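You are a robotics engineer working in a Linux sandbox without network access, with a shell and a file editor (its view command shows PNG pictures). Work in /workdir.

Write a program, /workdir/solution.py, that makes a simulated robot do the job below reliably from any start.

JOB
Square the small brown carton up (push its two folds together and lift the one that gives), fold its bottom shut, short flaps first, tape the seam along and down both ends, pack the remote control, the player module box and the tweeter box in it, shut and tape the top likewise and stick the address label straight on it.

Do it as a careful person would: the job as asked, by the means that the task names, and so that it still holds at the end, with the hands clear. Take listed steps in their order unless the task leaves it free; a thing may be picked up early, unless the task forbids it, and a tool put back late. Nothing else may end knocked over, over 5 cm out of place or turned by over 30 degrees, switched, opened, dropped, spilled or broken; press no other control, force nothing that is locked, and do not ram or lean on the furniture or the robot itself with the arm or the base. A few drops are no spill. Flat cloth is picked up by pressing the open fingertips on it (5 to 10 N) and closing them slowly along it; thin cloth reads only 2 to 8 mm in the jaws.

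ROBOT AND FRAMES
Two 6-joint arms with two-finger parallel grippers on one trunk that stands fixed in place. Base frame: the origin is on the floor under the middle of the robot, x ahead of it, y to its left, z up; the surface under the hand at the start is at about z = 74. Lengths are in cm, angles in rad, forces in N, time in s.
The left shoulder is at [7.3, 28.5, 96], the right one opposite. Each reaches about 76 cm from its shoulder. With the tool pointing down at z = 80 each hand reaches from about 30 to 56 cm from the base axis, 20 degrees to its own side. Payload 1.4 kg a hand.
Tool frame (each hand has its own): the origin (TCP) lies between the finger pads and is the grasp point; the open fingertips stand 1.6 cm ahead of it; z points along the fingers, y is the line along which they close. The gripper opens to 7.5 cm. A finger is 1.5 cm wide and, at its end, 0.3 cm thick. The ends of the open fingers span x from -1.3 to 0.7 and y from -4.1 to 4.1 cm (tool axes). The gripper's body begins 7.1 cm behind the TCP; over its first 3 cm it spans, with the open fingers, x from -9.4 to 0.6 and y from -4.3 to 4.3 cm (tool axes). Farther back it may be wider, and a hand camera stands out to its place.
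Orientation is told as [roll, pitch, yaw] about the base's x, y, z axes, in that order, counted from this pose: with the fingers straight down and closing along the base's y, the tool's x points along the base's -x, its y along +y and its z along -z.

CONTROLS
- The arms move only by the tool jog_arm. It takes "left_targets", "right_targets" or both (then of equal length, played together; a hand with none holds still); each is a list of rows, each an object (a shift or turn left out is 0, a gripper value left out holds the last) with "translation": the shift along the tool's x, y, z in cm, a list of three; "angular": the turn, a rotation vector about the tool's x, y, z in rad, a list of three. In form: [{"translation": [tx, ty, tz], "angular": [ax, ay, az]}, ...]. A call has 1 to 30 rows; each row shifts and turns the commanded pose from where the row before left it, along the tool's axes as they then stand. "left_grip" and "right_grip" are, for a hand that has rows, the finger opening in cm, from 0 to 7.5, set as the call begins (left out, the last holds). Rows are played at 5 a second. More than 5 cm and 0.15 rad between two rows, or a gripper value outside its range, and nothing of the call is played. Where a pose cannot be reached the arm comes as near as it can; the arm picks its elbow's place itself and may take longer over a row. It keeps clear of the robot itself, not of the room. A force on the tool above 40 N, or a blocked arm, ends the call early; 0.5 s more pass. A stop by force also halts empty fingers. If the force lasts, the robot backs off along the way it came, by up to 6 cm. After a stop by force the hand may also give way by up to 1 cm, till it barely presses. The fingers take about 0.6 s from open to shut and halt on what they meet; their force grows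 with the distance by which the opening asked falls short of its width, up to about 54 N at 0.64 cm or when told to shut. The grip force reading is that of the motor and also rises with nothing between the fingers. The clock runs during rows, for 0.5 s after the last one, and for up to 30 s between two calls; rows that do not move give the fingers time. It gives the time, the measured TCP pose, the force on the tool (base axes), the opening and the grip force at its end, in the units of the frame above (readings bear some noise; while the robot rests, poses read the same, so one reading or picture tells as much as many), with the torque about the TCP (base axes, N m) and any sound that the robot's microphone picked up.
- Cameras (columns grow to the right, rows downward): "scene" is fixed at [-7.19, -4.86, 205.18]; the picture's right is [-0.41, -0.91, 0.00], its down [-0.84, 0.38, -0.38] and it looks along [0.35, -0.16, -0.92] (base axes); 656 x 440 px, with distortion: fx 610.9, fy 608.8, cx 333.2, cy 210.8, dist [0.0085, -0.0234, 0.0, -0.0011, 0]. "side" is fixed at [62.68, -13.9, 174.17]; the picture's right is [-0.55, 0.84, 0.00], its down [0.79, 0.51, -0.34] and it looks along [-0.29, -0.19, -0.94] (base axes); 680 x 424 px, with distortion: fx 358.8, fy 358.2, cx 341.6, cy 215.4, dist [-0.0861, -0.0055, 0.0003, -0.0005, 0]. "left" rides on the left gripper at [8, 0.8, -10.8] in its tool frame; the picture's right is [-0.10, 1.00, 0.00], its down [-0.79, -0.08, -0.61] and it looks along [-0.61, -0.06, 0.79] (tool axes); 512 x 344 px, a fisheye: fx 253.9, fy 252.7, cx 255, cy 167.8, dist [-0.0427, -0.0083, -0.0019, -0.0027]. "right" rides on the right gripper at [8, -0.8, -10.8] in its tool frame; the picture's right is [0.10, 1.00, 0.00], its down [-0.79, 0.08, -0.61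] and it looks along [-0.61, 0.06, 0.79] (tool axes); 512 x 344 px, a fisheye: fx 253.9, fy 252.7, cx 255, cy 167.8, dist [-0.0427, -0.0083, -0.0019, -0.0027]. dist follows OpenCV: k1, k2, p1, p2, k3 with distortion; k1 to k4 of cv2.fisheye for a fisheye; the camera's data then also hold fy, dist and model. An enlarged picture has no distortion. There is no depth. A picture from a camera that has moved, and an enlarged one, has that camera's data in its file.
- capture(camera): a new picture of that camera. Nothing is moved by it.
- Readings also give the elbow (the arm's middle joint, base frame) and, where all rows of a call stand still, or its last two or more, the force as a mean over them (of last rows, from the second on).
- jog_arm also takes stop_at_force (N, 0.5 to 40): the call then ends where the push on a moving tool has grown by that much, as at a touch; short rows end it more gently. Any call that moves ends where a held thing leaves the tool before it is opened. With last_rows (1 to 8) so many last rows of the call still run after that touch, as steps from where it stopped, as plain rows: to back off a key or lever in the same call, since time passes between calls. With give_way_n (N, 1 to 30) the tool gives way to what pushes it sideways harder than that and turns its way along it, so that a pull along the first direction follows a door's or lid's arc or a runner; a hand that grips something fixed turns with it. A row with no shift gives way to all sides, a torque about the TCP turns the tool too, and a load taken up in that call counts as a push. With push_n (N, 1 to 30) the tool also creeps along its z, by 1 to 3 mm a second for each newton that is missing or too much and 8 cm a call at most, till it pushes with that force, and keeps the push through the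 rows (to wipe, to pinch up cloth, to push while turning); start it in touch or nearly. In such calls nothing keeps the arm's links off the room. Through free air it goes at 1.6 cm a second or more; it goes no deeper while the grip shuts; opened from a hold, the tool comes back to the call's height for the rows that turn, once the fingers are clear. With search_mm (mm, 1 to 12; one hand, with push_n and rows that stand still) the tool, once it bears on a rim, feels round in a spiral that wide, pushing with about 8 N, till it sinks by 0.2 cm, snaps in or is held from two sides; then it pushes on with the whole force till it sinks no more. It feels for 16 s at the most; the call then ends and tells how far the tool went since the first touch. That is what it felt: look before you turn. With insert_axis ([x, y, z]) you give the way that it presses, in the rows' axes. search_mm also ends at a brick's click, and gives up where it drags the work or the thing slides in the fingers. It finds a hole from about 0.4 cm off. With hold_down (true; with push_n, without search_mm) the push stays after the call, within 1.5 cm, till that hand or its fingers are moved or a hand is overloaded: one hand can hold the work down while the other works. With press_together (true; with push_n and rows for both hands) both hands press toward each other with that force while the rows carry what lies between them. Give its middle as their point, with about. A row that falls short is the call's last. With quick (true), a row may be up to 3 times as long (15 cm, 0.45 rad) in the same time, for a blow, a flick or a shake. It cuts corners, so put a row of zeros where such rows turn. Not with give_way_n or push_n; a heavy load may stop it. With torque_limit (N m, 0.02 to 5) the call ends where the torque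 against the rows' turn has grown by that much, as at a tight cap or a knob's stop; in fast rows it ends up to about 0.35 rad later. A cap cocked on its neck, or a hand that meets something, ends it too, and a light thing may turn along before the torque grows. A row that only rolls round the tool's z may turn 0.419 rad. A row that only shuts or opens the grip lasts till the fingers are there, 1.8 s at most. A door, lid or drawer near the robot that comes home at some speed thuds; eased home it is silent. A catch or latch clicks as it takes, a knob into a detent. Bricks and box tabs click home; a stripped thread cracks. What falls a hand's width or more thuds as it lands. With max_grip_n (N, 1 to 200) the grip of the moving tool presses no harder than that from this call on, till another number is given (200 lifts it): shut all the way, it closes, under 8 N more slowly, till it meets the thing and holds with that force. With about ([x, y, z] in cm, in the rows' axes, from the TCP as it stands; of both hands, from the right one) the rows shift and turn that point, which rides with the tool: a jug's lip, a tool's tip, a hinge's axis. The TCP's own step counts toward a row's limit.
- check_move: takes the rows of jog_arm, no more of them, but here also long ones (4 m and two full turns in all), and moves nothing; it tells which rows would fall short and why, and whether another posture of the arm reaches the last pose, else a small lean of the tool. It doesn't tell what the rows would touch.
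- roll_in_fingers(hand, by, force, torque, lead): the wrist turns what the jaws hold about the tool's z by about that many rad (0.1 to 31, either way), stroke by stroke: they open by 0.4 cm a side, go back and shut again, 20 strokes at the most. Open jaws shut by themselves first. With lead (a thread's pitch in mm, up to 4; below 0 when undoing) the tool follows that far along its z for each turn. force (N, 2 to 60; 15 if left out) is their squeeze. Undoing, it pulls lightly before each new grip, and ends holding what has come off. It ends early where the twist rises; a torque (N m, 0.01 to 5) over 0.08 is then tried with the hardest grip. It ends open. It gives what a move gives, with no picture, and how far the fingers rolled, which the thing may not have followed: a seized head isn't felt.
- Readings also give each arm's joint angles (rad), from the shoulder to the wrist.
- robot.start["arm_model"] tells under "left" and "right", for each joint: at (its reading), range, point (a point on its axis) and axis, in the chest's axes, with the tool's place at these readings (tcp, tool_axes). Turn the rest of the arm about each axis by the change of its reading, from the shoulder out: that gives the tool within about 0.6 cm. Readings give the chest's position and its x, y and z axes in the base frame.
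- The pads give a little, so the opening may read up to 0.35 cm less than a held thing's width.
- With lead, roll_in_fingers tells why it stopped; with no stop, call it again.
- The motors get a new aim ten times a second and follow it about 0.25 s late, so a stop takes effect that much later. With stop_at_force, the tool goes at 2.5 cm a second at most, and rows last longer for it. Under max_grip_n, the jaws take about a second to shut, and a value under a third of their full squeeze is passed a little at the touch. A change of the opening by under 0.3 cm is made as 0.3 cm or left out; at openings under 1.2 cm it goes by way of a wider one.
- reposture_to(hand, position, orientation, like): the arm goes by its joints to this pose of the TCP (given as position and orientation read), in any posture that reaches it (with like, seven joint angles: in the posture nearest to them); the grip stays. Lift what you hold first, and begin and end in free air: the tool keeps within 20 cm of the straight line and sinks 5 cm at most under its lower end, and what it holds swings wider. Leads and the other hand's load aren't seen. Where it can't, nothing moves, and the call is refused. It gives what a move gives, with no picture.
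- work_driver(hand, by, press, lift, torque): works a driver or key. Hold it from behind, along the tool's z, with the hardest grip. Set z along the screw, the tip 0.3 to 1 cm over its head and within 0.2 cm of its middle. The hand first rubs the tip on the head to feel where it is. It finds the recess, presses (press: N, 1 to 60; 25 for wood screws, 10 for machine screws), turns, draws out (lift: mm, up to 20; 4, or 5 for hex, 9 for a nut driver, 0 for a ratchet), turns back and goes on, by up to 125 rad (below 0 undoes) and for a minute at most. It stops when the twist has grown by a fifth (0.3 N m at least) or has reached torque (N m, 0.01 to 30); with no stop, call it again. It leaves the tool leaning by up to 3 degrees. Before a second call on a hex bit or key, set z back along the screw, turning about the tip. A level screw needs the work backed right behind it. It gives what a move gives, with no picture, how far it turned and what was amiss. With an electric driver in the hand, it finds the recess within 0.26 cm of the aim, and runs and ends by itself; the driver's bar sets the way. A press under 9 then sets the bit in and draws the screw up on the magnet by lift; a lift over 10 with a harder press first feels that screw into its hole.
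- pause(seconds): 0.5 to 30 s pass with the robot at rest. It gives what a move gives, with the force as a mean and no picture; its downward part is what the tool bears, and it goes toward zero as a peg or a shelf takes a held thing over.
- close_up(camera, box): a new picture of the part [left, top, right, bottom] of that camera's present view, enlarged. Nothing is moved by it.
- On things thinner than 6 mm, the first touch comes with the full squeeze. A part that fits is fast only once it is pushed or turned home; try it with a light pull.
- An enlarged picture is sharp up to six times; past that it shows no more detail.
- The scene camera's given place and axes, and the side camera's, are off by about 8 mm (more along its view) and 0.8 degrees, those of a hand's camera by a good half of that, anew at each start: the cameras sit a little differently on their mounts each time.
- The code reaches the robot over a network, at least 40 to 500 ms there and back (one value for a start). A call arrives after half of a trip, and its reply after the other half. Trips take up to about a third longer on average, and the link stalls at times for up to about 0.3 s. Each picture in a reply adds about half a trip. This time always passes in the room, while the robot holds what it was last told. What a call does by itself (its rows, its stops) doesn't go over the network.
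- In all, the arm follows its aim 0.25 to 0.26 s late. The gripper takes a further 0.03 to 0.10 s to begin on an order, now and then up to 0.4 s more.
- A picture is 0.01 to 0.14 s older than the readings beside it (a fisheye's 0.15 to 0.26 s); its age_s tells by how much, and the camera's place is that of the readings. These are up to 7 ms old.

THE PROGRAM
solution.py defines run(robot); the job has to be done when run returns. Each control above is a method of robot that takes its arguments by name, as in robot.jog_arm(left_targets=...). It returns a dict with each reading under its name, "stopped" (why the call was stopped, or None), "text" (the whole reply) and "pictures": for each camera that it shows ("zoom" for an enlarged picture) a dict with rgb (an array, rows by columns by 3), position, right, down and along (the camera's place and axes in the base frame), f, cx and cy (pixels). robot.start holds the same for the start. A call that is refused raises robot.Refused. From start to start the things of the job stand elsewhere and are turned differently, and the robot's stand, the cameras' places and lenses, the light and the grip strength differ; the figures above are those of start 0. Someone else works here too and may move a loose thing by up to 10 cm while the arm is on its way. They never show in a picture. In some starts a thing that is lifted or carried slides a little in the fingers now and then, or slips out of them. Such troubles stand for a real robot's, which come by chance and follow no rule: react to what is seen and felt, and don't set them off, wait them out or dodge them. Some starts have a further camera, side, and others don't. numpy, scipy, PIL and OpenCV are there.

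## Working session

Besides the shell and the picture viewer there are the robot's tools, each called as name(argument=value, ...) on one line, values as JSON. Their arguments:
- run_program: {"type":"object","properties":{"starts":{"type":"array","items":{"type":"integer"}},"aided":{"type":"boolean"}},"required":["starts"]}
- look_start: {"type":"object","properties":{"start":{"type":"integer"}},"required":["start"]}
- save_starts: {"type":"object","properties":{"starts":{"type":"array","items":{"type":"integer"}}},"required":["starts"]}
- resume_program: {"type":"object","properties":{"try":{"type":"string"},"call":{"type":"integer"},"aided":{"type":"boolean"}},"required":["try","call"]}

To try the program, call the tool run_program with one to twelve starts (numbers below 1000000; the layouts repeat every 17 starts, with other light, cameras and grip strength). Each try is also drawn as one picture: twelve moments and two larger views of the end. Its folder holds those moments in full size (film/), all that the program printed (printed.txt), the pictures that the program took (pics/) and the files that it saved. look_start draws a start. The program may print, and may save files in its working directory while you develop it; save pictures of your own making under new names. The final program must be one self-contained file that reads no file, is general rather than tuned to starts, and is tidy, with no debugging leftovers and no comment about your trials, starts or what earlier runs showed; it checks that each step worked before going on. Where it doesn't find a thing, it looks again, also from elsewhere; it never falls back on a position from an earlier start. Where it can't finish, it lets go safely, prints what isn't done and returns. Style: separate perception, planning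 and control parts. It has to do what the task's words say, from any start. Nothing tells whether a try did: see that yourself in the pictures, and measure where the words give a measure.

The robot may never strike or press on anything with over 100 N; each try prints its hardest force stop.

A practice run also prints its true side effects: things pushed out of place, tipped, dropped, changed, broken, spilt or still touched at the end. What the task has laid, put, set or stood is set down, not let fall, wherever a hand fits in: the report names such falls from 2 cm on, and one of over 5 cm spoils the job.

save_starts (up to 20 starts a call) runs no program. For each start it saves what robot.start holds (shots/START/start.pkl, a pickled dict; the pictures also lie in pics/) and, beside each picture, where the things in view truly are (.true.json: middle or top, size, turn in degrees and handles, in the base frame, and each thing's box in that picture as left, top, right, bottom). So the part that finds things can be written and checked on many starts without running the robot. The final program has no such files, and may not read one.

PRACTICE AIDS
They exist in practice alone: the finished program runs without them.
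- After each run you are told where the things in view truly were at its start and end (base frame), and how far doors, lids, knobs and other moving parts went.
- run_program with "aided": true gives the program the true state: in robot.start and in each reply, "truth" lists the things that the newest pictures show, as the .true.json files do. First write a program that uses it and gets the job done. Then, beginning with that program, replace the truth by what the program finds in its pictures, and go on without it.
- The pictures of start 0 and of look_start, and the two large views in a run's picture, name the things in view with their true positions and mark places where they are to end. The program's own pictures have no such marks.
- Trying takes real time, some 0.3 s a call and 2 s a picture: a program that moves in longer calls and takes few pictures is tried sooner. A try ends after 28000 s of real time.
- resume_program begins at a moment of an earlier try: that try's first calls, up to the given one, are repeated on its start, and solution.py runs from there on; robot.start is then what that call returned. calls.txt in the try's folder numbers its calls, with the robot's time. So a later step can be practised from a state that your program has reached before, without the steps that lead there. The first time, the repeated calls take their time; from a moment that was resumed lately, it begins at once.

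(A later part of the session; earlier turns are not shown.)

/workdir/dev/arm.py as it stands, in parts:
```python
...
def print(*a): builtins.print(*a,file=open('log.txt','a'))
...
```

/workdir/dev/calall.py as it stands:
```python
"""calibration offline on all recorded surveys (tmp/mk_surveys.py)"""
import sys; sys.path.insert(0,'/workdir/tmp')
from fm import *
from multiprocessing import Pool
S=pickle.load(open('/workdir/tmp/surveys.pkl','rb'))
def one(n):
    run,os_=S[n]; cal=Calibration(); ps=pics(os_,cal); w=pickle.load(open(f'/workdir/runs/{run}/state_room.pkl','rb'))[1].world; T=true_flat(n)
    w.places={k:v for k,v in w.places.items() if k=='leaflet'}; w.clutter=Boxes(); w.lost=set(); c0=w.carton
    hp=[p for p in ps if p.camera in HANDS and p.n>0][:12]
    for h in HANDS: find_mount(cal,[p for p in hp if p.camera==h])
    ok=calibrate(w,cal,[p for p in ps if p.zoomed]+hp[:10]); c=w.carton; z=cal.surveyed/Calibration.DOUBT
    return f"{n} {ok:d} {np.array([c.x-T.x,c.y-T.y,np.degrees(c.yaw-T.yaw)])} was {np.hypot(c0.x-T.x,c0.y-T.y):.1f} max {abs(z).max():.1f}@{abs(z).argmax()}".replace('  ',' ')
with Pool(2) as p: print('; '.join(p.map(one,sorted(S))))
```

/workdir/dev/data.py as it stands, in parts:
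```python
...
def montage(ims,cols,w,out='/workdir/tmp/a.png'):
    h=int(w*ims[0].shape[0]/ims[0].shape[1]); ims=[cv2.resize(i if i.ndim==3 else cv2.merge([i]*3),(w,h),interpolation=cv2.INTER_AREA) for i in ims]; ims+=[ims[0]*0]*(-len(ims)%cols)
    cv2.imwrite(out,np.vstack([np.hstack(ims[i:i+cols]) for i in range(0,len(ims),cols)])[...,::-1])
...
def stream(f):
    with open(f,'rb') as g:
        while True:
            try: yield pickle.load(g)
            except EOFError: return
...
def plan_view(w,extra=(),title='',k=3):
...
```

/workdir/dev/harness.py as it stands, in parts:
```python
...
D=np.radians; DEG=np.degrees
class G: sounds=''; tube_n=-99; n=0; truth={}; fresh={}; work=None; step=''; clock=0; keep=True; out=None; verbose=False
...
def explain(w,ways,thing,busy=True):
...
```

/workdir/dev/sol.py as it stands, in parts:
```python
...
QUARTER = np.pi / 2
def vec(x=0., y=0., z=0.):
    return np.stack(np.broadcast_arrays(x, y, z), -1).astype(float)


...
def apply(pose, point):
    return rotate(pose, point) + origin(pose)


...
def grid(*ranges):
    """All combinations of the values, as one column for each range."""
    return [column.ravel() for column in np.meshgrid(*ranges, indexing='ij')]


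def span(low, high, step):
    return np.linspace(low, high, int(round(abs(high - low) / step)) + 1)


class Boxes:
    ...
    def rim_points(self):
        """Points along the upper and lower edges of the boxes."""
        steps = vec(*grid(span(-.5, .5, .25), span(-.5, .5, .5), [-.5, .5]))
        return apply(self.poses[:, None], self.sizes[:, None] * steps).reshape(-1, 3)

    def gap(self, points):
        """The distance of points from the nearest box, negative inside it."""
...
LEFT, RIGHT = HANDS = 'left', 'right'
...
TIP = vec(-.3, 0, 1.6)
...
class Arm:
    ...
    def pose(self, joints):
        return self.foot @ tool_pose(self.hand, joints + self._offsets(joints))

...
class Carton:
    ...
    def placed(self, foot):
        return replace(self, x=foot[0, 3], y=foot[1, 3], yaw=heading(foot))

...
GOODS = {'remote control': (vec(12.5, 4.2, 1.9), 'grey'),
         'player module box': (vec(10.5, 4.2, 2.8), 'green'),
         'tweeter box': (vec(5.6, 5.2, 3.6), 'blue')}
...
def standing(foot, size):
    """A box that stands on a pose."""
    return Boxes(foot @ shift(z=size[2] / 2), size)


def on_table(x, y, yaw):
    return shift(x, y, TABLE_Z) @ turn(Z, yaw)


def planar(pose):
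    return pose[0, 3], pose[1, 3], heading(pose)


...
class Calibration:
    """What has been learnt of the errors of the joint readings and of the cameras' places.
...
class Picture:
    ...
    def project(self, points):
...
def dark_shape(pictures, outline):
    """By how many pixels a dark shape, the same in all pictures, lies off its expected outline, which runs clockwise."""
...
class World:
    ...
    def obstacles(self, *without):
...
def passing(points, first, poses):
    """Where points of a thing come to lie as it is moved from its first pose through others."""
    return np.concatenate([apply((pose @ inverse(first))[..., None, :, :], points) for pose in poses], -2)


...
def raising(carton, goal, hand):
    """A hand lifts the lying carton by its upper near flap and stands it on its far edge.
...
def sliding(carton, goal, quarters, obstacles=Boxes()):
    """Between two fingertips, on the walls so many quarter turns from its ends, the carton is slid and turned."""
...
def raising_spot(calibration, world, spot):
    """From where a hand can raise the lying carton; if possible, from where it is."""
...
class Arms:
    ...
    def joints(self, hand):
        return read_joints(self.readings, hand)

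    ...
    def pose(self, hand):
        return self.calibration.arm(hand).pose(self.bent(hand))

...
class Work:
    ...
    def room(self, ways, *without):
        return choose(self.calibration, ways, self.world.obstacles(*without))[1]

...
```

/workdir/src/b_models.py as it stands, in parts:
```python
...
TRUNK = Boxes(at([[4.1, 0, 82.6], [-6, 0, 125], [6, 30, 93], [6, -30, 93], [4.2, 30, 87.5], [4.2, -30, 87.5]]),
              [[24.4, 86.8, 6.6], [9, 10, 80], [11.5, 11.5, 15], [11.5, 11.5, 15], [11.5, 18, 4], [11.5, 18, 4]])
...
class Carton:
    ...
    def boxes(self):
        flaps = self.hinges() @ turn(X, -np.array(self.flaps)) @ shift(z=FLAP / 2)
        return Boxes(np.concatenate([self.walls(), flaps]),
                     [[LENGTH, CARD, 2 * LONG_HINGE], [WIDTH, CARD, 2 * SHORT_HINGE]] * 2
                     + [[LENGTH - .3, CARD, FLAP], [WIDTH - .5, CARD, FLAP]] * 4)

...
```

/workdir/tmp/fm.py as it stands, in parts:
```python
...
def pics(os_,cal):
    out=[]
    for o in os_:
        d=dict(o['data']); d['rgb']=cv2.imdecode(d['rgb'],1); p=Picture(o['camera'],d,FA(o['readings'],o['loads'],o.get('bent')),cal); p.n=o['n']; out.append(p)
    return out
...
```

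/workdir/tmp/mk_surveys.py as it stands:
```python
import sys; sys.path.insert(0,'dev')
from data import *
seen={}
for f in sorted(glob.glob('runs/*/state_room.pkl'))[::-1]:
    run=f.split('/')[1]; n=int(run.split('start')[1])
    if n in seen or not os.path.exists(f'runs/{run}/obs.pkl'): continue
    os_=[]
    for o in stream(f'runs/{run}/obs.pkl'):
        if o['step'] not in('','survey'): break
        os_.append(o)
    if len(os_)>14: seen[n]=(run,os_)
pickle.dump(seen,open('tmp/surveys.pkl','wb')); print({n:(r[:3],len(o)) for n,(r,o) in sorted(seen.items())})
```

```bash
cd /workdir && sed -i "s/\[p for p in ps if p.zoomed\]/[p for p in ps if p.camera not in HANDS and p.n>0][sum(p.n==0 for p in ps)-2:][:sum(p.n==0 for p in ps)-2]/" dev/calall.py; OMP_NUM_THREADS=1 python3 dev/calall.py 2>&1 | tail -3; sed -n 1,112p src/g3_carton.py
```

```text
0 1 [-0. -0.  0.4] was 0.0 max 1.8@31; 1 1 [-0.1 0.1 0.7] was 0.1 max 1.3@31; 2 1 [-0.2 -0.  0.2] was 0.2 max 2.0@12; 3 1 [-0.1 0.1 0.9] was 0.1 max 1.4@13; 4 1 [-0.1 -0.  0.4] was 0.1 max 2.0@5; 5 1 [-0.2 -0.  0.1] was 0.3 max 1.8@30; 6 1 [-0.1 0.2 -0.5] was 0.3 max 1.7@30; 7 1 [ 0.2 -0.3 0. ] was 0.4 max 2.3@21; 8 1 [-0.3 -0.1 -0.2] was 0.0 max 4.5@12; 9 1 [-0.4 -0.1 0.5] was 0.4 max 2.0@32; 10 1 [-0.2 -0.1 0.5] was 0.1 max 1.9@32; 11 1 [-0. -0.3 1.1] was 0.3 max 2.6@30; 12 1 [-0.1 0.2 0.1] was 0.2 max 2.7@14; 13 1 [0.1 0.1 0.4] was 0.2 max 2.2@13; 14 1 [-0.5 -0.1 0.2] was 0.5 max 2.1@14; 15 1 [-0.2 -0.2 0.6] was 0.3 max 1.7@14; 16 1 [-0.4 -0.  0.7] was 0.3 max 1.7@13; 17 1 [-0.3 -0.3 0.3] was 0.0 max 3.8@32; 19 1 [-0.2 0.1 0.8] was 0.2 max 4.2@12; 20 1 [-0.3 -0.  0.7] was 0.3 max 0.8@31; 22 1 [-0.4 -0.1 -0.3] was 1.4 max 2.0@14; 24 1 [ 0.2 -0.3 0. ] was 0.4 max 2.3@21; 26 1 [-0.2 -0.1 0.3] was 0.2 max 2.4@14; 30 1 [-0.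 -0.  0.5] was 0.0 max 2.4@12; 31 1 [-0.4 -0.1 0.5] was 0.3 max 1.5@23; 34 1 [-0. -0.  0.6] was 0.1 max 1.5@5; 48 1 [-0.3 -0.2 0.8] was 0.3 max 2.0@12


# =============================================================================
# The job: squaring the carton up and turning it
# =============================================================================

FLAP_GRIP, CREASE_GRIP = 20, 30


def drag(work, stages):
    """Friction holds the hands back, so they go on by as much as they fall short."""
    work.play(stages, press=.25, drag=.4)
    for hand in stages['drag']:
        displace(stages, hand, at(work.arms.miss(hand) * [-.8, -.8, 0]))
    work.arms.move({hand: aims[-1:] for hand, aims in stages['drag'].items()}, .4)
    work.play(stages, leave=.6)


def make_room(work):
    """Choose where to work, move aside the goods that lie there, and slide the flat carton into reach."""
    world = work.world
    work.spot, work.bed = work_spot(work.calibration, world)
    goal = squaring_spot(work.calibration, world, work.spot)
    zone, moved = squaring_zone(world.carton, goal) + work_zone(work.spot), []
    room = work.room(squeezing(world.carton.placed(goal)), 'carton', *GOODS)
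    for attempt in range(10):
        crowding = in_the_way(world, zone, moved)
        apart, turned = distance(world.carton.foot, goal)
        if crowding:
            moved.append(min(crowding, key=lambda name: norm(origin(world.places[name]) - SHOULDER[LEFT])))
            set_aside(work, moved[-1], zone)
            continue
        if apart < 2.5 and turned < .12 and (attempt > 6 or work.room(squeezing(world.carton), 'carton', *GOODS) > min(room - .6, .3)):
            return
        halfway = at(origin(blend(world.carton.foot, goal, .6))) @ attitude(world.carton.foot)
        stages = work.approach('carton', lambda carton: dragging(carton, goal), lambda carton: dragging(carton, halfway, [RIGHT]))
        work.review()
        if not in_the_way(world, zone, moved):
            drag(work, stages)
            world.carton = world.carton.placed(goal if LEFT in stages['drag'] else halfway)
            work.look('carton')
    raise Trouble('the flat carton does not come to its place')


def square_up(work):
    world = work.world

    def sheared(shear):
        return replace(world.carton, shear=shear).placed(lower_wall(world.carton) @ shift(WIDTH / 2 * np.cos(shear)))

    for attempt in range(10):
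        if abs(world.carton.shear - QUARTER) < .06:
            return
        if world.carton.shear < .3:
            stages = work.approach('carton', partial(squeezing, higher=(0, .12, -.12)[attempt % 3]))
            work.foresee(sheared(.5), sheared(FLAT))
            work.play(stages, lower=.25, pinch=.15, squeeze=.5)
            if attempt:
                work.play(stages, strain=.5)
            work.play(stages, lift=.25, leave=.4)
        else:
            stages = work.approach('carton', bending)
            work.foresee(sheared(1.5), sheared(1), world.carton)
            work.play(stages, lower=.5, push=.35, clear=.8, bend=.35)
            time.sleep(3)
            work.play(stages, leave=.35)
        work.judge()
    raise Trouble('the carton does not stay square')


def pinch_flaps(work, force, *hands):
    if not .15 < work.arms.shut(force, *hands) < 1:
        raise Trouble('the jaws miss a flap')


def raise_up(work):
    """Turn the lying carton by a quarter onto the work spot."""
    bring(work, raising_spot(work.calibration, work.world, work.spot))
    stages = work.approach('carton', *(partial(raising, goal=work.spot, hand=hand) for hand in HANDS))
    hand, = stages['reach']
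    work.foresee(work.world.carton.rolled().placed(work.spot), work.world.carton)
    work.play(stages, reach=.5)
    pinch_flaps(work, FLAP_GRIP, hand)
    work.play(stages, swing=.6)
    work.arms.grip({hand: 1.6})
    work.play(stages, settle=.3)
    work.arms.grip({hand: 4.5})
    work.play(stages, leave=.6)
    work.judge()


def lay_down(work):
    """Turn the upright carton by a quarter."""
    stages = work.approach('carton', partial(tipping, goal=work.bed))
    work.foresee(work.world.carton.rolled().placed(work.bed), work.world.carton)
    work.play(stages, pinch=.3, swing=.5, lower=.3, leave=.4)
    work.judge()


def stand_up(work):
    """Turn the carton by quarters, its near side going up, until it stands with an open mouth on top."""
    world = work.world
    for _ in range(6):
        if not world.carton.upright:
            raise_up(work)
        elif world.carton.flaps[NEAR] > NEARLY_SHUT:
            lay_down(work)
        else:
            return
    raise Trouble('the carton does not stand up')
```

```bash
cd /workdir && cat > tmp/fm4.py <<'E'
import sys; sys.path.insert(0,'tmp')
from fm import *
S=pickle.load(open('tmp/surveys.pkl','rb')); ims=[]
for n,h in ((8,LEFT),(19,LEFT),(17,RIGHT)):
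    cal=Calibration(); P=[p for p in pics(S[n][1],cal) if p.camera==h and p.n>0][:6]; p=P[0]; tool=cal.arm(h).pose(p.joints[h])
    O=p.project(apply(tool,np.array([FINGER_OUTLINE[::-1] * [1, -1, 1], FINGER_OUTLINE]))); sh=[dark_shape(P,o) for o in O]
    old=pickle.load(open(f'runs/{S[n][0]}/state_room.pkl','rb'))[1].calibration
    print(n,*sh,(old.surveyed/Calibration.DOUBT)[Calibration.PART[h]])
    im=cv2.resize(np.uint8(np.mean([p.rgb for p in P],0)),None,fx=4,fy=4)
    for o,s in zip(O,sh):
        for q in o+s: cv2.circle(im,tuple(np.int32((q+.5)*4)),2,(0,255,0),-1)
        c=np.int32((o[2]+s)*4); ims.append(im[c[1]-50:c[1]+220,c[0]-100:c[0]+100])
montage(ims,6,170)
E
python3 tmp/fm4.py
```

```text
8 [-10.5 -18. ] [  1.5 -19. ] [ 0.6  0.   0.3  0.7 -0.3 -0.2  0.   0.3 -0.   0.1  0.  -0.2 -4.1  0.5  0.8 -0.2 -0.5 -0.3]
19 [ -2.5 -16. ] [  9.5 -18.5] [-0.4 -0.1 -0.1  0.2 -0.8  0.4  0.  -0.1  0.3 -0.9  0.4 -0.2 -3.8 -1.1  1.2 -1.1 -0.8  0.5]
17 [-2. 12.] [ 7.5 10.5] [ 0.2  0.7 -0.1 -0.   0.9  0.4 -0.2 -0.  -0.6  2.4  0.4  0.1 -3.3 -2.1  6.8 -2.4  1.   3.4]
```

View /workdir/tmp/a.png

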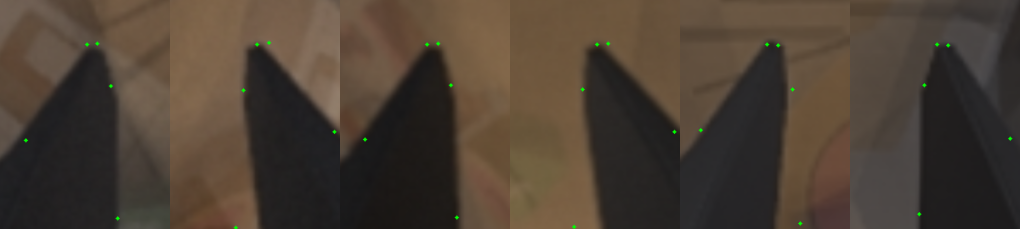

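```bash
cd /workdir; sed -n 7,192p src/d2_plans.py; python3 dev/tube.py 072_start24 99 112 | cut -c1-170
```

```text
def raised(pose, height):
    return shift(z=height) @ pose


def passing(points, first, poses):
    """Where points of a thing come to lie as it is moved from its first pose through others."""
    return np.concatenate([apply((pose @ inverse(first))[..., None, :, :], points) for pose in poses], -2)


def dragging(carton, goal, hands=HANDS):
    """A fingertip of each hand presses on the flat carton and slides it. One alone cannot turn it."""
    feet = blend(carton.foot, goal, [0, .33, .67, 1])
    along, across, tilt, lean = grid([0, 5, 9, 13], [-8, 0, 8], span(0, .75, .25), [0, .35])
    liking = -abs(along - 10 * (len(hands) - 1)) / 6 - abs(across) / 14 - tilt - lean
    ways = {}
    for hand in hands:
        postures = posture(bearing(hand, origin(goal)), tilt, SIDE[hand] * lean)
        poses = [touch(apply(foot, vec(SIDE[hand] * along, across, 1)), Z, postures) for foot in feet]
        ways[hand] = Ways(0, liking, ready=[raised(poses[0], 6)], press=[poses[0]],
                          drag=[pushing(pose, -6 * Z) for pose in poses], leave=[poses[-1], raised(poses[-1], 5)])
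    return ways


def lower_wall(carton):
    """The middle of the long wall that a lying carton rests on."""
    return carton.foot @ shift(-WIDTH / 2 * np.cos(carton.shear))


def squeezing(carton, higher=0.):
    """The fingertips push the two folds together, and the right one lifts its fold as it gives.

    A push opens the tube only between its two layers. So each hand leans outward and
    stands on the table with one finger, which puts the other one's edge at that height.
    """
    frame, lean, yaw = lower_wall(carton), .62, span(-.6, .6, .3)
    ways = {}
    for hand, side in SIDE.items():
        def fold(angle):
            return vec(side * LENGTH / 2, 0, CARD) + (side > 0) * WIDTH * vec(np.cos(angle), 0, np.sin(angle))

        def aim(angle, force=0., down=0., off=vec()):
            pose = frame @ tip_at(fold(angle) + off * [side, 1, 1], posture(QUARTER + yaw, 0, side * lean), edge)
            return pushing(pose, rotate(frame, -side * force * vec(np.cos(.41 * angle), 0, np.sin(.41 * angle)) - down * Z), edge)

        opening = max((fold(FLAT)[2] + higher) / np.sin(lean) - 2 * TIP_HALF[1], 0)
        edge, rest = TIP + side * (opening / 2 + TIP_HALF[1]) * Y, 2. * (side < 0)
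        ways[hand] = Ways(opening, -abs(yaw), ready=[aim(FLAT, off=vec(2, 0, 4))],
                          lower=[aim(FLAT, off=1.6 * X), aim(FLAT, down=4, off=1.6 * X)],
                          pinch=[aim(FLAT, 3, 4), aim(FLAT, 10, 4), aim(.17, 10, rest)],
                          squeeze=[aim(.17, 17, rest)], strain=[aim(.17, 25, rest)],
                          lift=[aim(*step, rest) for step in ((.22, 17), (.34, 15), (.52, 12), (.78, 8), (1.05, 5), (1.35, 4))],
                          leave=[aim(1.2), aim(.55), aim(.5, off=vec(2, 0, 2))])
    return ways


def bending(carton):
    """The right jaws straddle the upper right corner and bend the tube past square, by as much as it springs back.

    The left fingers keep it from sliding until the pressure from above does.
    """
    frame = lower_wall(carton)
    tilt, lean = grid(span(-.3, .6, .1), [-.1, 0, .1])
    opening = 4.5

    def corner(angle, force=vec(), off=vec()):
        point = vec(10 + 11.8 * np.cos(angle) + .5 * np.sin(angle), 0, .3 + 11.8 * np.sin(angle) - .3 * np.cos(angle))
        postures = posture(QUARTER, tilt, lean + np.arcsin(2.2 * np.sin(max(angle, QUARTER)) / opening))
        return pushing(frame @ tip_at(point + off, postures, TIP - opening / 2 * Y), rotate(frame, force))

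    def stop(off=vec(), force=vec()):
        return pushing(frame @ tip_at(vec(-10.4, 0, .4) + off, posture(QUARTER, tilt, lean - .6)), rotate(frame, force))

    start, liking = carton.shear, -abs(tilt - .1) - 8 * abs(lean)
    held, away = stop(force=vec(2, 0, -1)), stop(vec(-8, 0, 13))
    return {LEFT: Ways(0, liking, ready=[stop(vec(-2, 0, 3))], lower=[stop(vec(-1.2))], push=[held] * 4,
                       clear=[stop(vec(-2.5, 0, 1.5)), away], bend=[away] * 2, leave=[away] * 3),
            RIGHT: Ways(opening, liking, ready=[corner(start, off=vec(3.5, 0, 4))], lower=[corner(start, off=vec(2.5, 0, .5))],
                        push=[corner(angle, -2 * X, .7 * Z) for angle in np.linspace(start + .1, 1.71, 4)],
                        clear=[corner(1.75, vec(-2, 0, -6))] * 2, bend=[corner(angle, vec(-1, 0, -5)) for angle in (2.05, 2.42)],
                        leave=[corner(2.05), corner(1.55), corner(1.5, off=vec(2, 0, 4))])}


def clasp(side, reach, tilt, lean, swivel):
    """Tool poses, in a frame across the carton, with the fingertips on the wall at this side."""
    return touch(side * reach * X, side * X, posture(QUARTER, tilt, side * lean) @ turn(Z, swivel))


def turning_over(carton, goal, shares, clearance):
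    """Poses of the carton's middle as its near side goes up, with its lowest edge just above the table."""
    poses = blend(carton.foot, goal, shares) @ turn(X, -QUARTER * np.array(shares))
    rims = passing(carton.boxes().rim_points(), carton.middle, [poses])
    return raised(poses, TABLE_Z + np.array(clearance) - rims[..., 2].min(1))


def flap_grip(carton, flap, along, slant):
    """Tool poses with the jaws round a flap's edge, slanted along it to the right or away from the robot."""
    return carton.hinges()[flap] @ turn(Z, np.pi * (flap >= FAR)) @ shift(along, 0, FLAP - 1.4) @ posture(0, slant)


def raising(carton, goal, hand):
    """A hand lifts the lying carton by its upper near flap and stands it on its far edge.

    From there it tips upright with the flap loose between the jaws.
    """
    short, side = np.array([.3, .15, 0]), SIDE[hand]
    on_edge, *tipped = goal @ shift(y=-WIDTH / 2) @ turn(X, short - QUARTER) @ shift(0, -carton.rolled().height, WIDTH / 2)
    middles = [*turning_over(carton, goal @ shift(y=-5), [.1, .35, .55], [4.5, 4.5, 3.5]), raised(on_edge, 2.2), on_edge]
    along, slant, slope = grid(span(0, 6, 1), span(.45, 1.05, .15), [.1, .2, .3])

    def grip(middle, pitch=0.):
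        pose = inverse(carton.middle) @ flap_grip(carton, FAR, side * along, -side * slant) @ turn(Z, np.pi * (side > 0))
        return middle @ at(origin(pose)) @ turn(X, pitch) @ attitude(pose)

    first, settled = grip(carton.middle, -slope), [grip(*tip) for tip in zip(tipped, short[0] - short[1:])]
    ready = at(rotate(carton.foot, vec(0, -4.5, .7))) @ first
    body = place_balls(grip(carton.middle), np.vstack([GRIPPER_BALLS + [0, 0, 0, 1] * (GRIPPER_BALLS[:, :1] > 0), FINGER_BALLS[4:]]))
    crowded = np.maximum(.8 + body[..., 3] - carton.boxes().without(4 + FAR).gap(body[..., :3]), 0).max(1)
    return {hand: Ways(5.5, -.1 * along - 5 * slope - slant - 8 * crowded,
                       swept=passing(carton.boxes().rim_points(), carton.middle, middles), ready=[ready], reach=[first],
                       swing=[grip(middle) for middle in middles], settle=settled, leave=[raised(settled[-1] @ shift(z=-3), 5)])}


def truing(carton, goal):
    """With the near and the right flap in their jaws, the hands slide the upright tube to its place and twist it past square."""
    states = [replace(carton, shear=shear).placed(goal) for shear in (QUARTER + .2, QUARTER + .03)]
    along, slant = grid([-4, -2], span(0, 1.05, .15))
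    ways = {}
    for hand, flap in ((LEFT, NEAR), (RIGHT, RIGHT_END)):
        first, twisted, last = (flap_grip(state, flap, along, slant) for state in (carton, *states))
        ways[hand] = Ways(3.5, -slant, ready=[raised(first, 5.5)], lower=[first], twist=[twisted, last], leave=[raised(last, 5.5)])
    return ways


def tipping(carton, goal):
    """The upright carton is lifted between two fingertips, by its near side so that it swings over, and laid down."""
    pivot = shift(0, -4, -1)
    middles = turning_over(carton, goal, [0, .45, .75, 1, 1], [0, .5, 1.5, 5, 0])
    swept = passing(carton.boxes().rim_points(), carton.middle, middles[1:])
    first, *swing, last = at(origin(middles @ pivot)) @ turn(Z, heading(middles))
    tilt, amount, lean, swivel = grid(span(.45, 1.2, .15), [1.05, 1.25, 1.45], [.55, .75, .95], [-.4, 0, .4])
    ways = {}
    for hand, side in SIDE.items():
        def hold(frame, swung, force=6., up=.45, off=0.):
            pose = frame @ clasp(side, LENGTH / 2 + CARD + off, tilt - swung * amount, lean, swivel)
            return pushing(pose, rotate(frame, vec(-side * force, 0, up)))

        ways[hand] = Ways(0, 2 * amount - lean, swept=swept,
                          ready=[hold(first, 0, 0, 0, 2.5)], pinch=[hold(first, 0, 0, 0), hold(first, 0)],
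                          swing=[hold(frame, swung) for frame, swung in zip(swing, (.45, .75, 1))],
                          lower=[hold(raised(last, 2), 1), hold(last, 1, up=-1.5)],
                          leave=[hold(last, 1, 0, 0), hold(last, 1, 0, 0, 2.5)])
    return ways


def swerving(carton, goal, obstacles):
    """Poses of the carton's foot on its way to a goal. They leave the straight way where that passes close to something."""
    feet, obstacles = blend(carton.foot, goal, span(0, 1, 1 / 6)), obstacles + TRUNK
    x, y, yaw = grid(span(-3, 3, 1), span(-3, 3, 1), span(-.4, .4, .08))
    for foot in feet[1:-1]:
        rim = passing(carton.boxes().rim_points(), carton.foot, [foot])
        if obstacles.gap(rim).min() < 1.8:
            others = foot @ shift(x, y) @ turn(Z, yaw)
            gaps = obstacles.gap(passing(rim[obstacles.gap(rim) < 8], foot, [others])).min(1)
            foot[:] = others[np.argmax(np.minimum(gaps, 2.2) - .15 * np.hypot(x, y) - 2 * abs(yaw))]
    return feet


def sliding(carton, goal, quarters, obstacles=Boxes()):
    """Between two fingertips, on the walls so many quarter turns from its ends, the carton is slid and turned."""
    feet = swerving(carton, goal, obstacles)
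    reach = (WIDTH if quarters % 2 else LENGTH) / 2 + CARD
    frames = feet @ shift(z=carton.height + 1) @ turn(Z, quarters * QUARTER)
    swept = passing(carton.boxes().rim_points(), carton.foot, feet[1:])
    tilt, lean, swivel = grid(span(-.8, .8, .27), [.25, .5], span(-1.6, 1.6, .4))
    ways = {}
    for hand, side in SIDE.items():
        on, off = clasp(side, reach, tilt, lean, swivel), clasp(side, reach + 2.2, tilt, lean, swivel)
        fingers = place_balls(frames[0] @ on, np.vstack([FINGER_BALLS[3:], GRIPPER_BALLS]))
        crowded = np.maximum(.8 + fingers[..., 3] - carton.boxes().gap(fingers[..., :3]), 0).max(1)
        ways[hand] = Ways(0, 2 * lean - abs(tilt) - .4 * abs(swivel) - 5 * crowded, swept=swept,
                          ready=[frames[0] @ off], pinch=[frames[0] @ on],
                          slide=[pushing(frame @ on, rotate(frame, -4.5 * side * X)) for frame in frames],
                          leave=[frames[-1] @ on, frames[-1] @ off])
    return ways


102  ? l[34.7 5.7 4.0]w0.0 r[26.2 -32.3 4.5]w1.0
107 lower [30.2 -13.1 0.6] y-103 r0 p-1 s2  l[34.3 5.3 -0.2]w0.0 r[27.0 -32.0 0.0]w1.0
108 pinch [30.0 -12.5 1.7] y-104 r0 p2 s2  l[34.1 3.5 0.0]w0.0 r[26.9 -29.6 2.4]w0.9
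109 squee [29.9 -12.4 1.8] y-104 r0 p-1 s12  l[34.0 3.3 0.2]w0.0 r[26.8 -29.1 2.7]w0.9
110 lift [29.5 -14.6 0.8] y-103 r0 p-1 s3  l[33.7 2.3 0.8]w0.0 r[30.2 -18.7 13.5]w1.0
111 leave [29.5 -14.6 0.8] y-103 r0 p-1 s3  l[34.3 5.6 2.0]w0.0 r[27.0 -30.5 8.6]w1.0
```

```bash
cd /workdir && sed -n 112,150p src/g3_carton.py; sed -n 75,131p src/d1_planning.py; cat > tmp/pv.py <<'E'
import sys; sys.path.insert(0,'dev')
from data import *
ims=[]
for run,st in (('072_start24','square'),('072_start15','up1'),('072_start15','fail')):
    w=pickle.load(open(f'runs/{run}/state_{st}.pkl','rb'))[1]
    print(run,st,np.round(planar(w.spot),2),np.round(planar(w.bed),2),np.round(planar(w.world.carton.foot),2))
    ims.append(plan_view(w.world,[(standing(w.spot,vec(20,14,1)),(0,0,255))],run[4:]+st))
montage(ims,3,400)
E
python3 tmp/pv.py;  python3 dev/tube.py 072_start15 205 312 | grep "slide\|leave" | cut -c1-100 | head -24
```

```text
def true_up(work):
    """Make the upright tube square again, since handling lets it spring back."""
    world = work.world
    for _ in range(3):
        if work.room(truing(world.carton, work.spot), 'carton') < 0:
            centre(work)
        stages = work.approach('carton', partial(truing, goal=work.spot))
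        work.foresee(replace(world.carton, shear=QUARTER).placed(work.spot), world.carton)
        work.play(stages, lower=.6)
        pinch_flaps(work, FLAP_GRIP, *HANDS)
        work.play(stages, twist=.3)
        work.arms.grip(dict.fromkeys(HANDS, 3))
        work.play(stages, leave=.7)
        work.judge()
        if abs(world.carton.shear - QUARTER) < .07:
            return
    raise Trouble('the carton does not stand square')


def spread(work, flaps):
    """Straighten two opposite flaps, if one leans into the mouth."""
    world = work.world
    for _ in range(3):
        if max(world.carton.flaps[flap] for flap in flaps) > .15:
            stages = work.approach('carton', partial(spreading, flaps=flaps), partial(spreading, flaps=flaps[::-1]))
            work.foresee(world.carton.folded(dict.fromkeys(flaps, 0)), world.carton)
            work.play(stages, lower=.4)
            work.arms.push(stages['bend'], 2.5)
            work.play(stages, leave=.5)
            world.carton = read_flaps(world, work.judge())


def slide(work, goal, *plans):
    obstacles = work.world.obstacles('carton', *GOODS)
    stages, carton = work.approach('carton', *(partial(plan, obstacles=obstacles) for plan in plans)), work.world.carton
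    work.foresee(*map(carton.placed, blend(carton.foot, goal, [1, .67, .33, 0])))
    work.play(stages, pinch=.4, slide=.45, leave=.6)
    work.judge()
def leeway(gaps):
    """The room that a gap amounts to where the robot keeps clear of itself by its own reckoning."""
    return 3 * (gaps - .6)


def arm_gaps(some, others, slack):
    """For each of an arm's balls, the room to those of the other arm."""
    gaps = ball_gaps(some, others)
    gaps[..., :len(slack)] += slack
    return np.minimum(gaps, leeway(ball_gaps(some[..., 4:], others[..., 4:])))


def clearances(balls, obstacles, others=None, slack=NO_SLACK, avoid=Boxes()):
    """How far each ball of an arm stays from the table, the robot, the thing that it works on, the obstacles and other balls."""
    centres, reckoned, eased = balls[..., :3], balls[..., :UPPER_ARM.start, 4:], np.pad(slack, (0, balls.shape[-2] - len(slack)))
    gaps = np.minimum((avoid + TRUNK + TABLE).gap(centres) + eased, obstacles.gap(centres) + np.minimum(eased, .7)) - balls[..., 3]
    gaps[..., UPPER_ARM] += [0, 3, 9]
    if others is not None:
        gaps = np.minimum(gaps, arm_gaps(balls, others, slack))
    loose = np.r_[:HAND_BALLS, UPPER_ARM.stop:balls.shape[-2]]
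    for part, room in ((loose, ball_gaps(balls[..., loose, :], balls[..., UPPER_ARM, :]) + 1),
                       (slice(HAND_BALLS), leeway(ball_gaps(reckoned[..., :HAND_BALLS, :], balls[..., UPPER_ARM, 4:]))),
                       (slice(UPPER_ARM.start), leeway(TRUNK.gap(reckoned[..., :3]) - reckoned[..., 3]))):
        gaps[..., part] = np.minimum(gaps[..., part], room)
    return gaps


def rate(arm, ways, obstacles, others):
    """The ways within reach, best first: their numbers, their least room and the arm's balls."""
    joints, room = arm.solve(ways.poses)
    room = room.min(1, initial=AMPLE)
    numbers = np.argsort(-worth(room) - ways.liking)[:np.clip(np.sum(room > -.5), 10, 300)]
    lead = (1 + FLEX) * deflection(arm.hand, joints[numbers], ways.wrenches[numbers])
    balls = arm.balls(joints[numbers], ways.opening, ways.load, lead)
    room = np.minimum(room[numbers], clearances(balls, obstacles, others, ways.slack, ways.avoid).min((1, 2)))
    order = np.argsort(-worth(room) - ways.liking[numbers])[:16]
    return numbers[order], room[order], balls[order]


def worth(room):
    """Room is worth the more the scarcer it is."""
    return room + 4 * np.minimum(room, .7)


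def choose(calibration, ways, obstacles, others=None):
    """The number of the best way for each hand, and the least room that these leave."""
    rated = {hand: rate(calibration.arm(hand), options, obstacles, others) for hand, options in ways.items()}
    swept = min((obstacles + TRUNK).gap(options.swept).min(initial=AMPLE) for options in ways.values())
    if len(rated) == 1:
        (hand, (numbers, room, _)), = rated.items()
        return {hand: numbers[0]}, min(room[0], swept)
    (left, left_room, left_balls), (right, right_room, right_balls) = rated[LEFT], rated[RIGHT]
    gaps = arm_gaps(left_balls[:, None], right_balls[None], np.minimum(FINGER_SLACK, 1.5))
    room = np.minimum(np.minimum(left_room[:, None], right_room), gaps.min((2, 3)) - .5)
    i, j = peak(worth(room) + (ways[LEFT].liking[left] + np.minimum(left_room, 1))[:, None] + ways[RIGHT].liking[right] + np.minimum(right_room, 1))
    return {LEFT: left[i], RIGHT: right[j]}, min(room[i, j], swept)

072_start24 square [ 36.  -18.   -1.4] [ 39.  -17.5  -1.4] [ 30.4 -13.2  -1.8]
072_start15 up1 [ 34.  -24.   -1.5] [ 34. -24.  -2.] [32.3 -6.  -1.6]
072_start15 fail [ 34.  -24.   -1.5] [ 34. -24.  -2.] [ 32.2 -29.4  -1.4]
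215 slide [30.5 -15.7 7.4] y-89 r0 p1 s80  l[30.1 -5.6 8.6]w0.0 r[30.4 -26.6 8.5]w0.0
216 leave [30.5 -15.7 7.2] y-89 r0 p-0 s80  l[30.1 -3.0 8.1]w0.0 r[30.4 -28.9 8.4]w0.0
227 slide [30.2 -21.0 7.2] y-89 r0 p-1 s75  l[29.6 -10.9 8.3]w0.0 r[30.4 -32.1 8.2]w0.0
228 leave [30.2 -21.0 7.2] y-89 r0 p-0 s75  l[29.6 -8.3 8.0]w0.0 r[30.7 -34.5 8.2]w0.0
239 slide [31.3 -22.1 7.2] y-84 r0 p0 s76  l[29.8 -12.1 8.5]w0.0 r[32.4 -33.4 8.2]w0.0
240 leave [31.3 -22.1 7.2] y-84 r0 p-0 s76  l[29.6 -9.5 8.2]w0.0 r[32.7 -35.8 8.3]w0.0
251 slide [31.5 -22.4 7.2] y-83 r0 p0 s74  l[29.9 -12.5 8.6]w0.0 r[33.0 -33.8 8.2]w0.0
252 leave [31.6 -22.4 7.2] y-83 r0 p-0 s74  l[29.6 -10.0 8.1]w0.0 r[33.5 -36.0 8.2]w0.0
259 leave [31.6 -22.4 7.2] y-83 r0 p-0 s74  l[29.5 -7.7 17.5]w0.0
260 leave [31.6 -22.4 7.2] y-83 r0 p-0 s74  r[30.3 -37.8 16.6]w0.0
270 slide [32.5 -24.3 7.2] y-74 r0 p0 s101  l[29.5 -14.2 8.1]w0.0 r[35.4 -35.4 8.6]w0.0
271 leave [32.7 -25.0 7.3] y-74 r0 p0 s95  l[29.1 -12.3 8.0]w0.0 r[35.7 -37.7 8.3]w0.0
283 slide [34.2 -25.9 7.2] y-66 r0 p0 s102  l[29.6 -16.1 8.4]w0.0 r[38.2 -35.1 8.2]w0.0
284 leave [34.8 -26.9 7.4] y-66 r0 p0 s93  l[28.7 -13.8 8.4]w0.0 r[39.6 -37.6 8.3]w0.0
295 slide [34.6 -26.5 7.3] y-64 r0 p1 s102  l[29.7 -16.9 8.2]w0.0 r[38.9 -35.6 8.2]w0.0
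296 leave [35.1 -27.4 7.4] y-64 r0 p0 s93  l[28.5 -14.5 8.2]w0.0 r[40.3 -38.0 8.2]w0.0
307 slide [37.7 -29.2 7.9] y-76 r6 p-1 s92 frt6 l[36.6 -17.9 9.2]w0.0 r[41.4 -41.8 9.5]w0.0
308 leave [37.3 -29.1 7.4] y-78 r0 p0 s90  l[43.0 -15.2 7.7]w0.0 r[39.7 -41.6 8.2]w0.0
```

View /workdir/tmp/a.png

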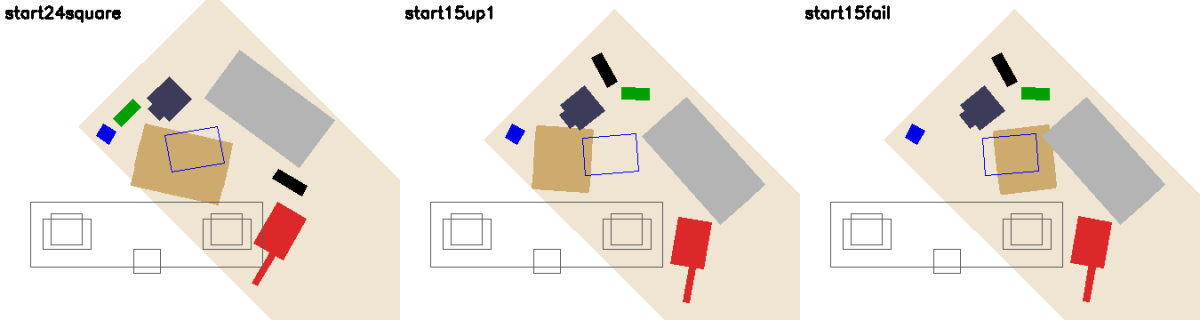

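```bash
cd /workdir && sed -n 152,180p src/g3_carton.py; python3 - <<'E'
import sys; sys.path.insert(0,'dev')
from data import *
import harness
np.set_printoptions(precision=1)
run='072_start15'
for n,step,cmd,aims,r,loads,hs in stream(f'runs/{run}/hist.pkl'):
    if 205<n<312 and getattr(aims[LEFT],'name','')=='slide':
        l,r_=(apply(aims[h].pose,TIP) for h in HANDS); print(n,'aim',((l+r_)/2)[:2],np.degrees(np.arctan2(*(r_-l)[1::-1])).round(),end='; ')
print()
w=pickle.load(open(f'runs/{run}/state_up1.pkl','rb'))[1]; W=w.world; c=W.carton
g=raising_spot(w.calibration,W,w.spot); print(np.round(planar(g),2),np.degrees(c.shear))
for h in HANDS:
    ways=raising(c.placed(g),w.spot,h); print(h,w.room(ways,'carton'),harness.explain(w,ways,'carton',False))
for yaw in (-70,-80,-90,-100,-110):
    print(yaw,[[round(max(w.room(raising(c.placed(on_table(x,y,D(yaw))),w.spot,h),'carton',*GOODS) for h in HANDS),1).item() for x in (30,32,34,36,38)] for y in (-21,-24,-27)])
E
```

```text
def bring(work, goal):
    """Slide the carton to a place, in as many strokes as it takes."""
    for _ in range(4):
        carton = work.world.carton
        apart, turned = distance(carton.foot, goal)
        if apart < 2.5 and turned < .12:
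            return
        places = swerving(carton, goal, work.world.obstacles('carton', *GOODS))[:0:-2]
        slide(work, goal, *(partial(sliding, goal=place, quarters=quarters) for place in places
                            for quarters in ((0, 1, -1) if carton.upright and turned > .5 else (0,))))


def centre(work):
    bring(work, work.spot)


def turn_about(work):
    """Turn the shut carton end for end, in strokes."""
    world = work.world
    for _ in range(7):
        turned = wrap(world.carton.yaw - heading(work.spot) - QUARTER) + QUARTER
        strokes = [stroke for stroke in HALF_TURN if stroke[0] > turned + .3]
        if not strokes:
            world.carton = replace(world.carton, yaw=wrap(world.carton.yaw + np.pi))
            return
        goal = work.spot @ turn(Z, strokes[0][0])
        slide(work, goal, partial(sliding, goal=goal, quarters=strokes[0][1]))
    raise Trouble('the carton does not turn')
215 aim [ 30.3 -16. ] -90.0; 227 aim [ 30.1 -21.6] -88.0; 239 aim [ 31.1 -22.7] -83.0; 251 aim [ 31.5 -23.1] -82.0; 270 aim [ 32.4 -25.2] -75.0; 283 aim [ 34.2 -25.8] -65.0; 295 aim [ 34.5 -26.4] -64.0; 307 aim [ 41.4 -28.7] -98.0; 
[ 33.1 -23.6  -2. ] 87.16988285188242
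left -0.2769362926483151 l:self:ready0@11
right -13.83013515472412 r:self:swing2@36
-70 [[-9.5, -9.4, -6.8, -6.8, -4.2], [-12.1, -11.3, -7.7, -7.4, -6.5], [-15.0, -12.1, -5.7, -5.3, -5.9]]
-80 [[-6.7, -5.4, -3.6, -3.5, -1.600000023841858], [-7.6, -6.9, -6.7, -6.7, -2.7], [-11.3, -9.6, -7.4, -7.4, -6.1]]
-90 [[-5.1, -3.6, -2.6, -2.5, -1.600000023841858], [-5.1, -3.6, -3.0, -2.5, -2.700000047683716], [-5.4, -3.6, -3.5, -3.3, -1.100000023841858]]
-100 [[-4.0, -3.4, -2.7, -2.799999952316284, -2.9000000953674316], [-3.8, -3.2, -2.4, -1.5, -2.700000047683716], [-3.6, -3.0, -2.5, -1.1, -1.2000000476837158]]
-110 [[-3.5, -2.3, -1.5, -2.700000047683716, -2.9000000953674316], [-3.3, -2.1, -1.1, -1.2999999523162842, -2.5], [-3.2, -1.9, -1.0, -0.800000011920929, -1.0]]
```

```bash
cd /workdir && grep -n "def bulk" -A12 src/b_models.py | cut -d- -f2-; grep -n "^FEEDER\|^LEAFLET\|^TRUNK" -A1 src/b_models.py | cut -c1-170; python3 - <<'E'
import sys; sys.path.insert(0,'dev')
from data import *
import harness
np.set_printoptions(precision=1)
run='072_start15'
w=pickle.load(open(f'runs/{run}/state_up1.pkl','rb'))[1]; W=w.world; c=replace(W.carton,shear=QUARTER); O=W.obstacles('carton',*GOODS)+TRUNK
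for yaw in (-60,-70,-80,-90,-100,-105,-110,-115,-120,-130,-140):
    x,y=grid(span(28,40,1),span(-30,-14,1)); G=on_table(x,y,D(yaw)+0*x); gap=O.gap(passing(c.boxes().rim_points(),c.foot,[G])).min(1); out=[]
    best=[]
    for i in np.argsort(-gap)[:14]:
        t=c.placed(G[i]); r=max(w.room(raising(t,g,LEFT),'carton',*GOODS) for g in (w.spot,G[i])); best.append((round(float(min(r,gap[i])),1),int(x[i]),int(y[i]),round(float(gap[i]),1),round(float(r),1),round(float(w.room(sliding(t,G[i],0),'carton',*GOODS)),1)))
    print(yaw,'maxgap',best[0][1:4],'best(x,y,gap,raise,slide)',max(best)[1:])
E
```

```text
303:def bulk(name, foot):
    """The room that a thing takes up on the table."""
    if name == 'leaflet':
        sides = foot @ shift(y=[0, 19.3]) @ turn(X, [-LEAFLET_LEAN, .27])
        return Boxes(sides @ shift(z=LEAFLET[2] / 2), [LEAFLET + 2] * 2) + standing(foot @ shift(y=9.6), vec(42, 18, 1))
    if name == 'label':
        return standing(foot @ shift(FEEDER_AHEAD), FEEDER) + standing(foot @ shift(z=LABEL_Z), LABEL)
    if name == GUN:
        return standing(foot @ shift(6.6), vec(17.5, 12.5, 5.8)) + standing(foot @ shift(-8, HANDLE_Y), vec(15, 2.4, 4.5))
    return standing(foot, GOODS[name][0])
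40:TRUNK = Boxes(at([[4.1, 0, 82.6], [-6, 0, 125], [6, 30, 93], [6, -30, 93], [4.2, 30, 87.5], [4.2, -30, 87.5]]),
41-              [[24.4, 86.8, 6.6], [9, 10, 80], [11.5, 11.5, 15], [11.5, 11.5, 15], [11.5, 18, 4], [11.5, 18, 4]])
--
267:FEEDER, FEEDER_AHEAD = vec(11.8, 12, 7.45), 3.25
268-
--
270:LEAFLET, LEAFLET_LEAN = vec(42, .4, 29), .43
271-
-60 maxgap (34, -26, 2.6) best(x,y,gap,raise,slide) (33, -22, 1.6, -16.0, 0.7)
-70 maxgap (33, -25, 2.4) best(x,y,gap,raise,slide) (32, -20, 1.4, -7.6, 1.2)
-80 maxgap (32, -26, 2.1) best(x,y,gap,raise,slide) (32, -22, 1.9, -5.6, 1.9)
-90 maxgap (30, -15, 2.3) best(x,y,gap,raise,slide) (32, -26, 1.7, -3.6, 1.7)
-100 maxgap (31, -14, 0.8) best(x,y,gap,raise,slide) (33, -25, 0.4, -2.3, 0.4)
-105 maxgap (31, -23, 0.9) best(x,y,gap,raise,slide) (32, -23, 0.1, -2.5, 0.1)
-110 maxgap (32, -23, 0.5) best(x,y,gap,raise,slide) (38, -26, -0.1, -1.3, -0.1)
-115 maxgap (32, -23, 0.9) best(x,y,gap,raise,slide) (33, -23, 0.1, -0.1, 0.1)
-120 maxgap (33, -23, 0.7) best(x,y,gap,raise,slide) (33, -23, 0.7, 0.4, -0.1)
-130 maxgap (33, -23, 1.3) best(x,y,gap,raise,slide) (34, -23, 1.2, 1.0, 1.2)
-140 maxgap (34, -23, 2.4) best(x,y,gap,raise,slide) (35, -23, 2.0, 1.9, 1.3)
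```

```bash
cd /workdir && grep -n "def blend\|def planar\|def on_table\|def rim_points\|def gap\|def distance" -A7 src/a_geometry.py src/b_models.py | cut -d- -f3- | grep -v '^$' | cut -c1-170 | head -60; grep -n "sliding\|swerving" src/*.py | cut -c1-150
```

```text
src/a_geometry.py:106:def blend(first, last, share):
    """Poses on the straight way between two."""
    share = np.asarray(share, float)
    spin = rotation_vector(inverse(first) @ last)
    return at(share[..., None] * (origin(last) - origin(first))) @ first @ turn(unit(spin), share * norm(spin))
src/a_geometry.py:113:def distance(first, last):
    """How far apart and how much turned two poses are."""
    step = inverse(first) @ last
    return norm(origin(step)), np.arccos(np.clip(np.einsum('...ii', step) / 2 - 1, -1, 1))
def grid(*ranges):
    """All combinations of the values, as one column for each range."""
src/a_geometry.py:141:    def rim_points(self):
        """Points along the upper and lower edges of the boxes."""
        steps = vec(*grid(span(-.5, .5, .25), span(-.5, .5, .5), [-.5, .5]))
        return apply(self.poses[:, None], self.sizes[:, None] * steps).reshape(-1, 3)
src/a_geometry.py:146:    def gap(self, points):
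        """The distance of points from the nearest box, negative inside it."""
        flat = np.ascontiguousarray(np.reshape(points, (-1, 3)).T, np.float32)
        nearest = np.full(flat.shape[1], 99, np.float32)
        for back, size in zip(np.float32(inverse(self.poses)), np.float32(self.sizes)):
            beyond = np.abs(back[:3, :3] @ flat + back[:3, 3:]) - size[:, None] / 2
            gap = np.sqrt((np.maximum(beyond, 0) ** 2).sum(0)) + np.minimum(beyond.max(0), 0)
            nearest = np.minimum(nearest, gap)
src/b_models.py:295:def on_table(x, y, yaw):
    return shift(x, y, TABLE_Z) @ turn(Z, yaw)
src/b_models.py:299:def planar(pose):
    return pose[0, 3], pose[1, 3], heading(pose)
def bulk(name, foot):
    """The room that a thing takes up on the table."""
    if name == 'leaflet':
        sides = foot @ shift(y=[0, 19.3]) @ turn(X, [-LEAFLET_LEAN, .27])
src/d2_plans.py:65:    The left fingers keep it from sliding until the pressure from above does.
src/d2_plans.py:161:def swerving(carton, goal, obstacles):
src/d2_plans.py:174:def sliding(carton, goal, quarters, obstacles=Boxes()):
src/d2_plans.py:176:    feet = swerving(carton, goal, obstacles)
src/d3_places.py:74:            yield sliding(shut, spot @ turn(Z, .8), 0)
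src/d3_places.py:98:        yield [raising(tube, spot, hand) for hand in HANDS] if near else sliding(tube, tube.foot @ shift(5), 0)
src/d3_places.py:117:            yield sliding(carton, goal, 0, obstacles)
src/d3_places.py:193:                             and choose(calibration, sliding(carton, spot, 0), world.obstacles('carton'))[1] > 1]
src/g3_carton.py:160:        places = swerving(carton, goal, work.world.obstacles('carton', *GOODS))[:0:-2]
src/g3_carton.py:161:        slide(work, goal, *(partial(sliding, goal=place, quarters=quarters) for place in places
src/g3_carton.py:179:        slide(work, goal, partial(sliding, goal=goal, quarters=strokes[0][1]))
```

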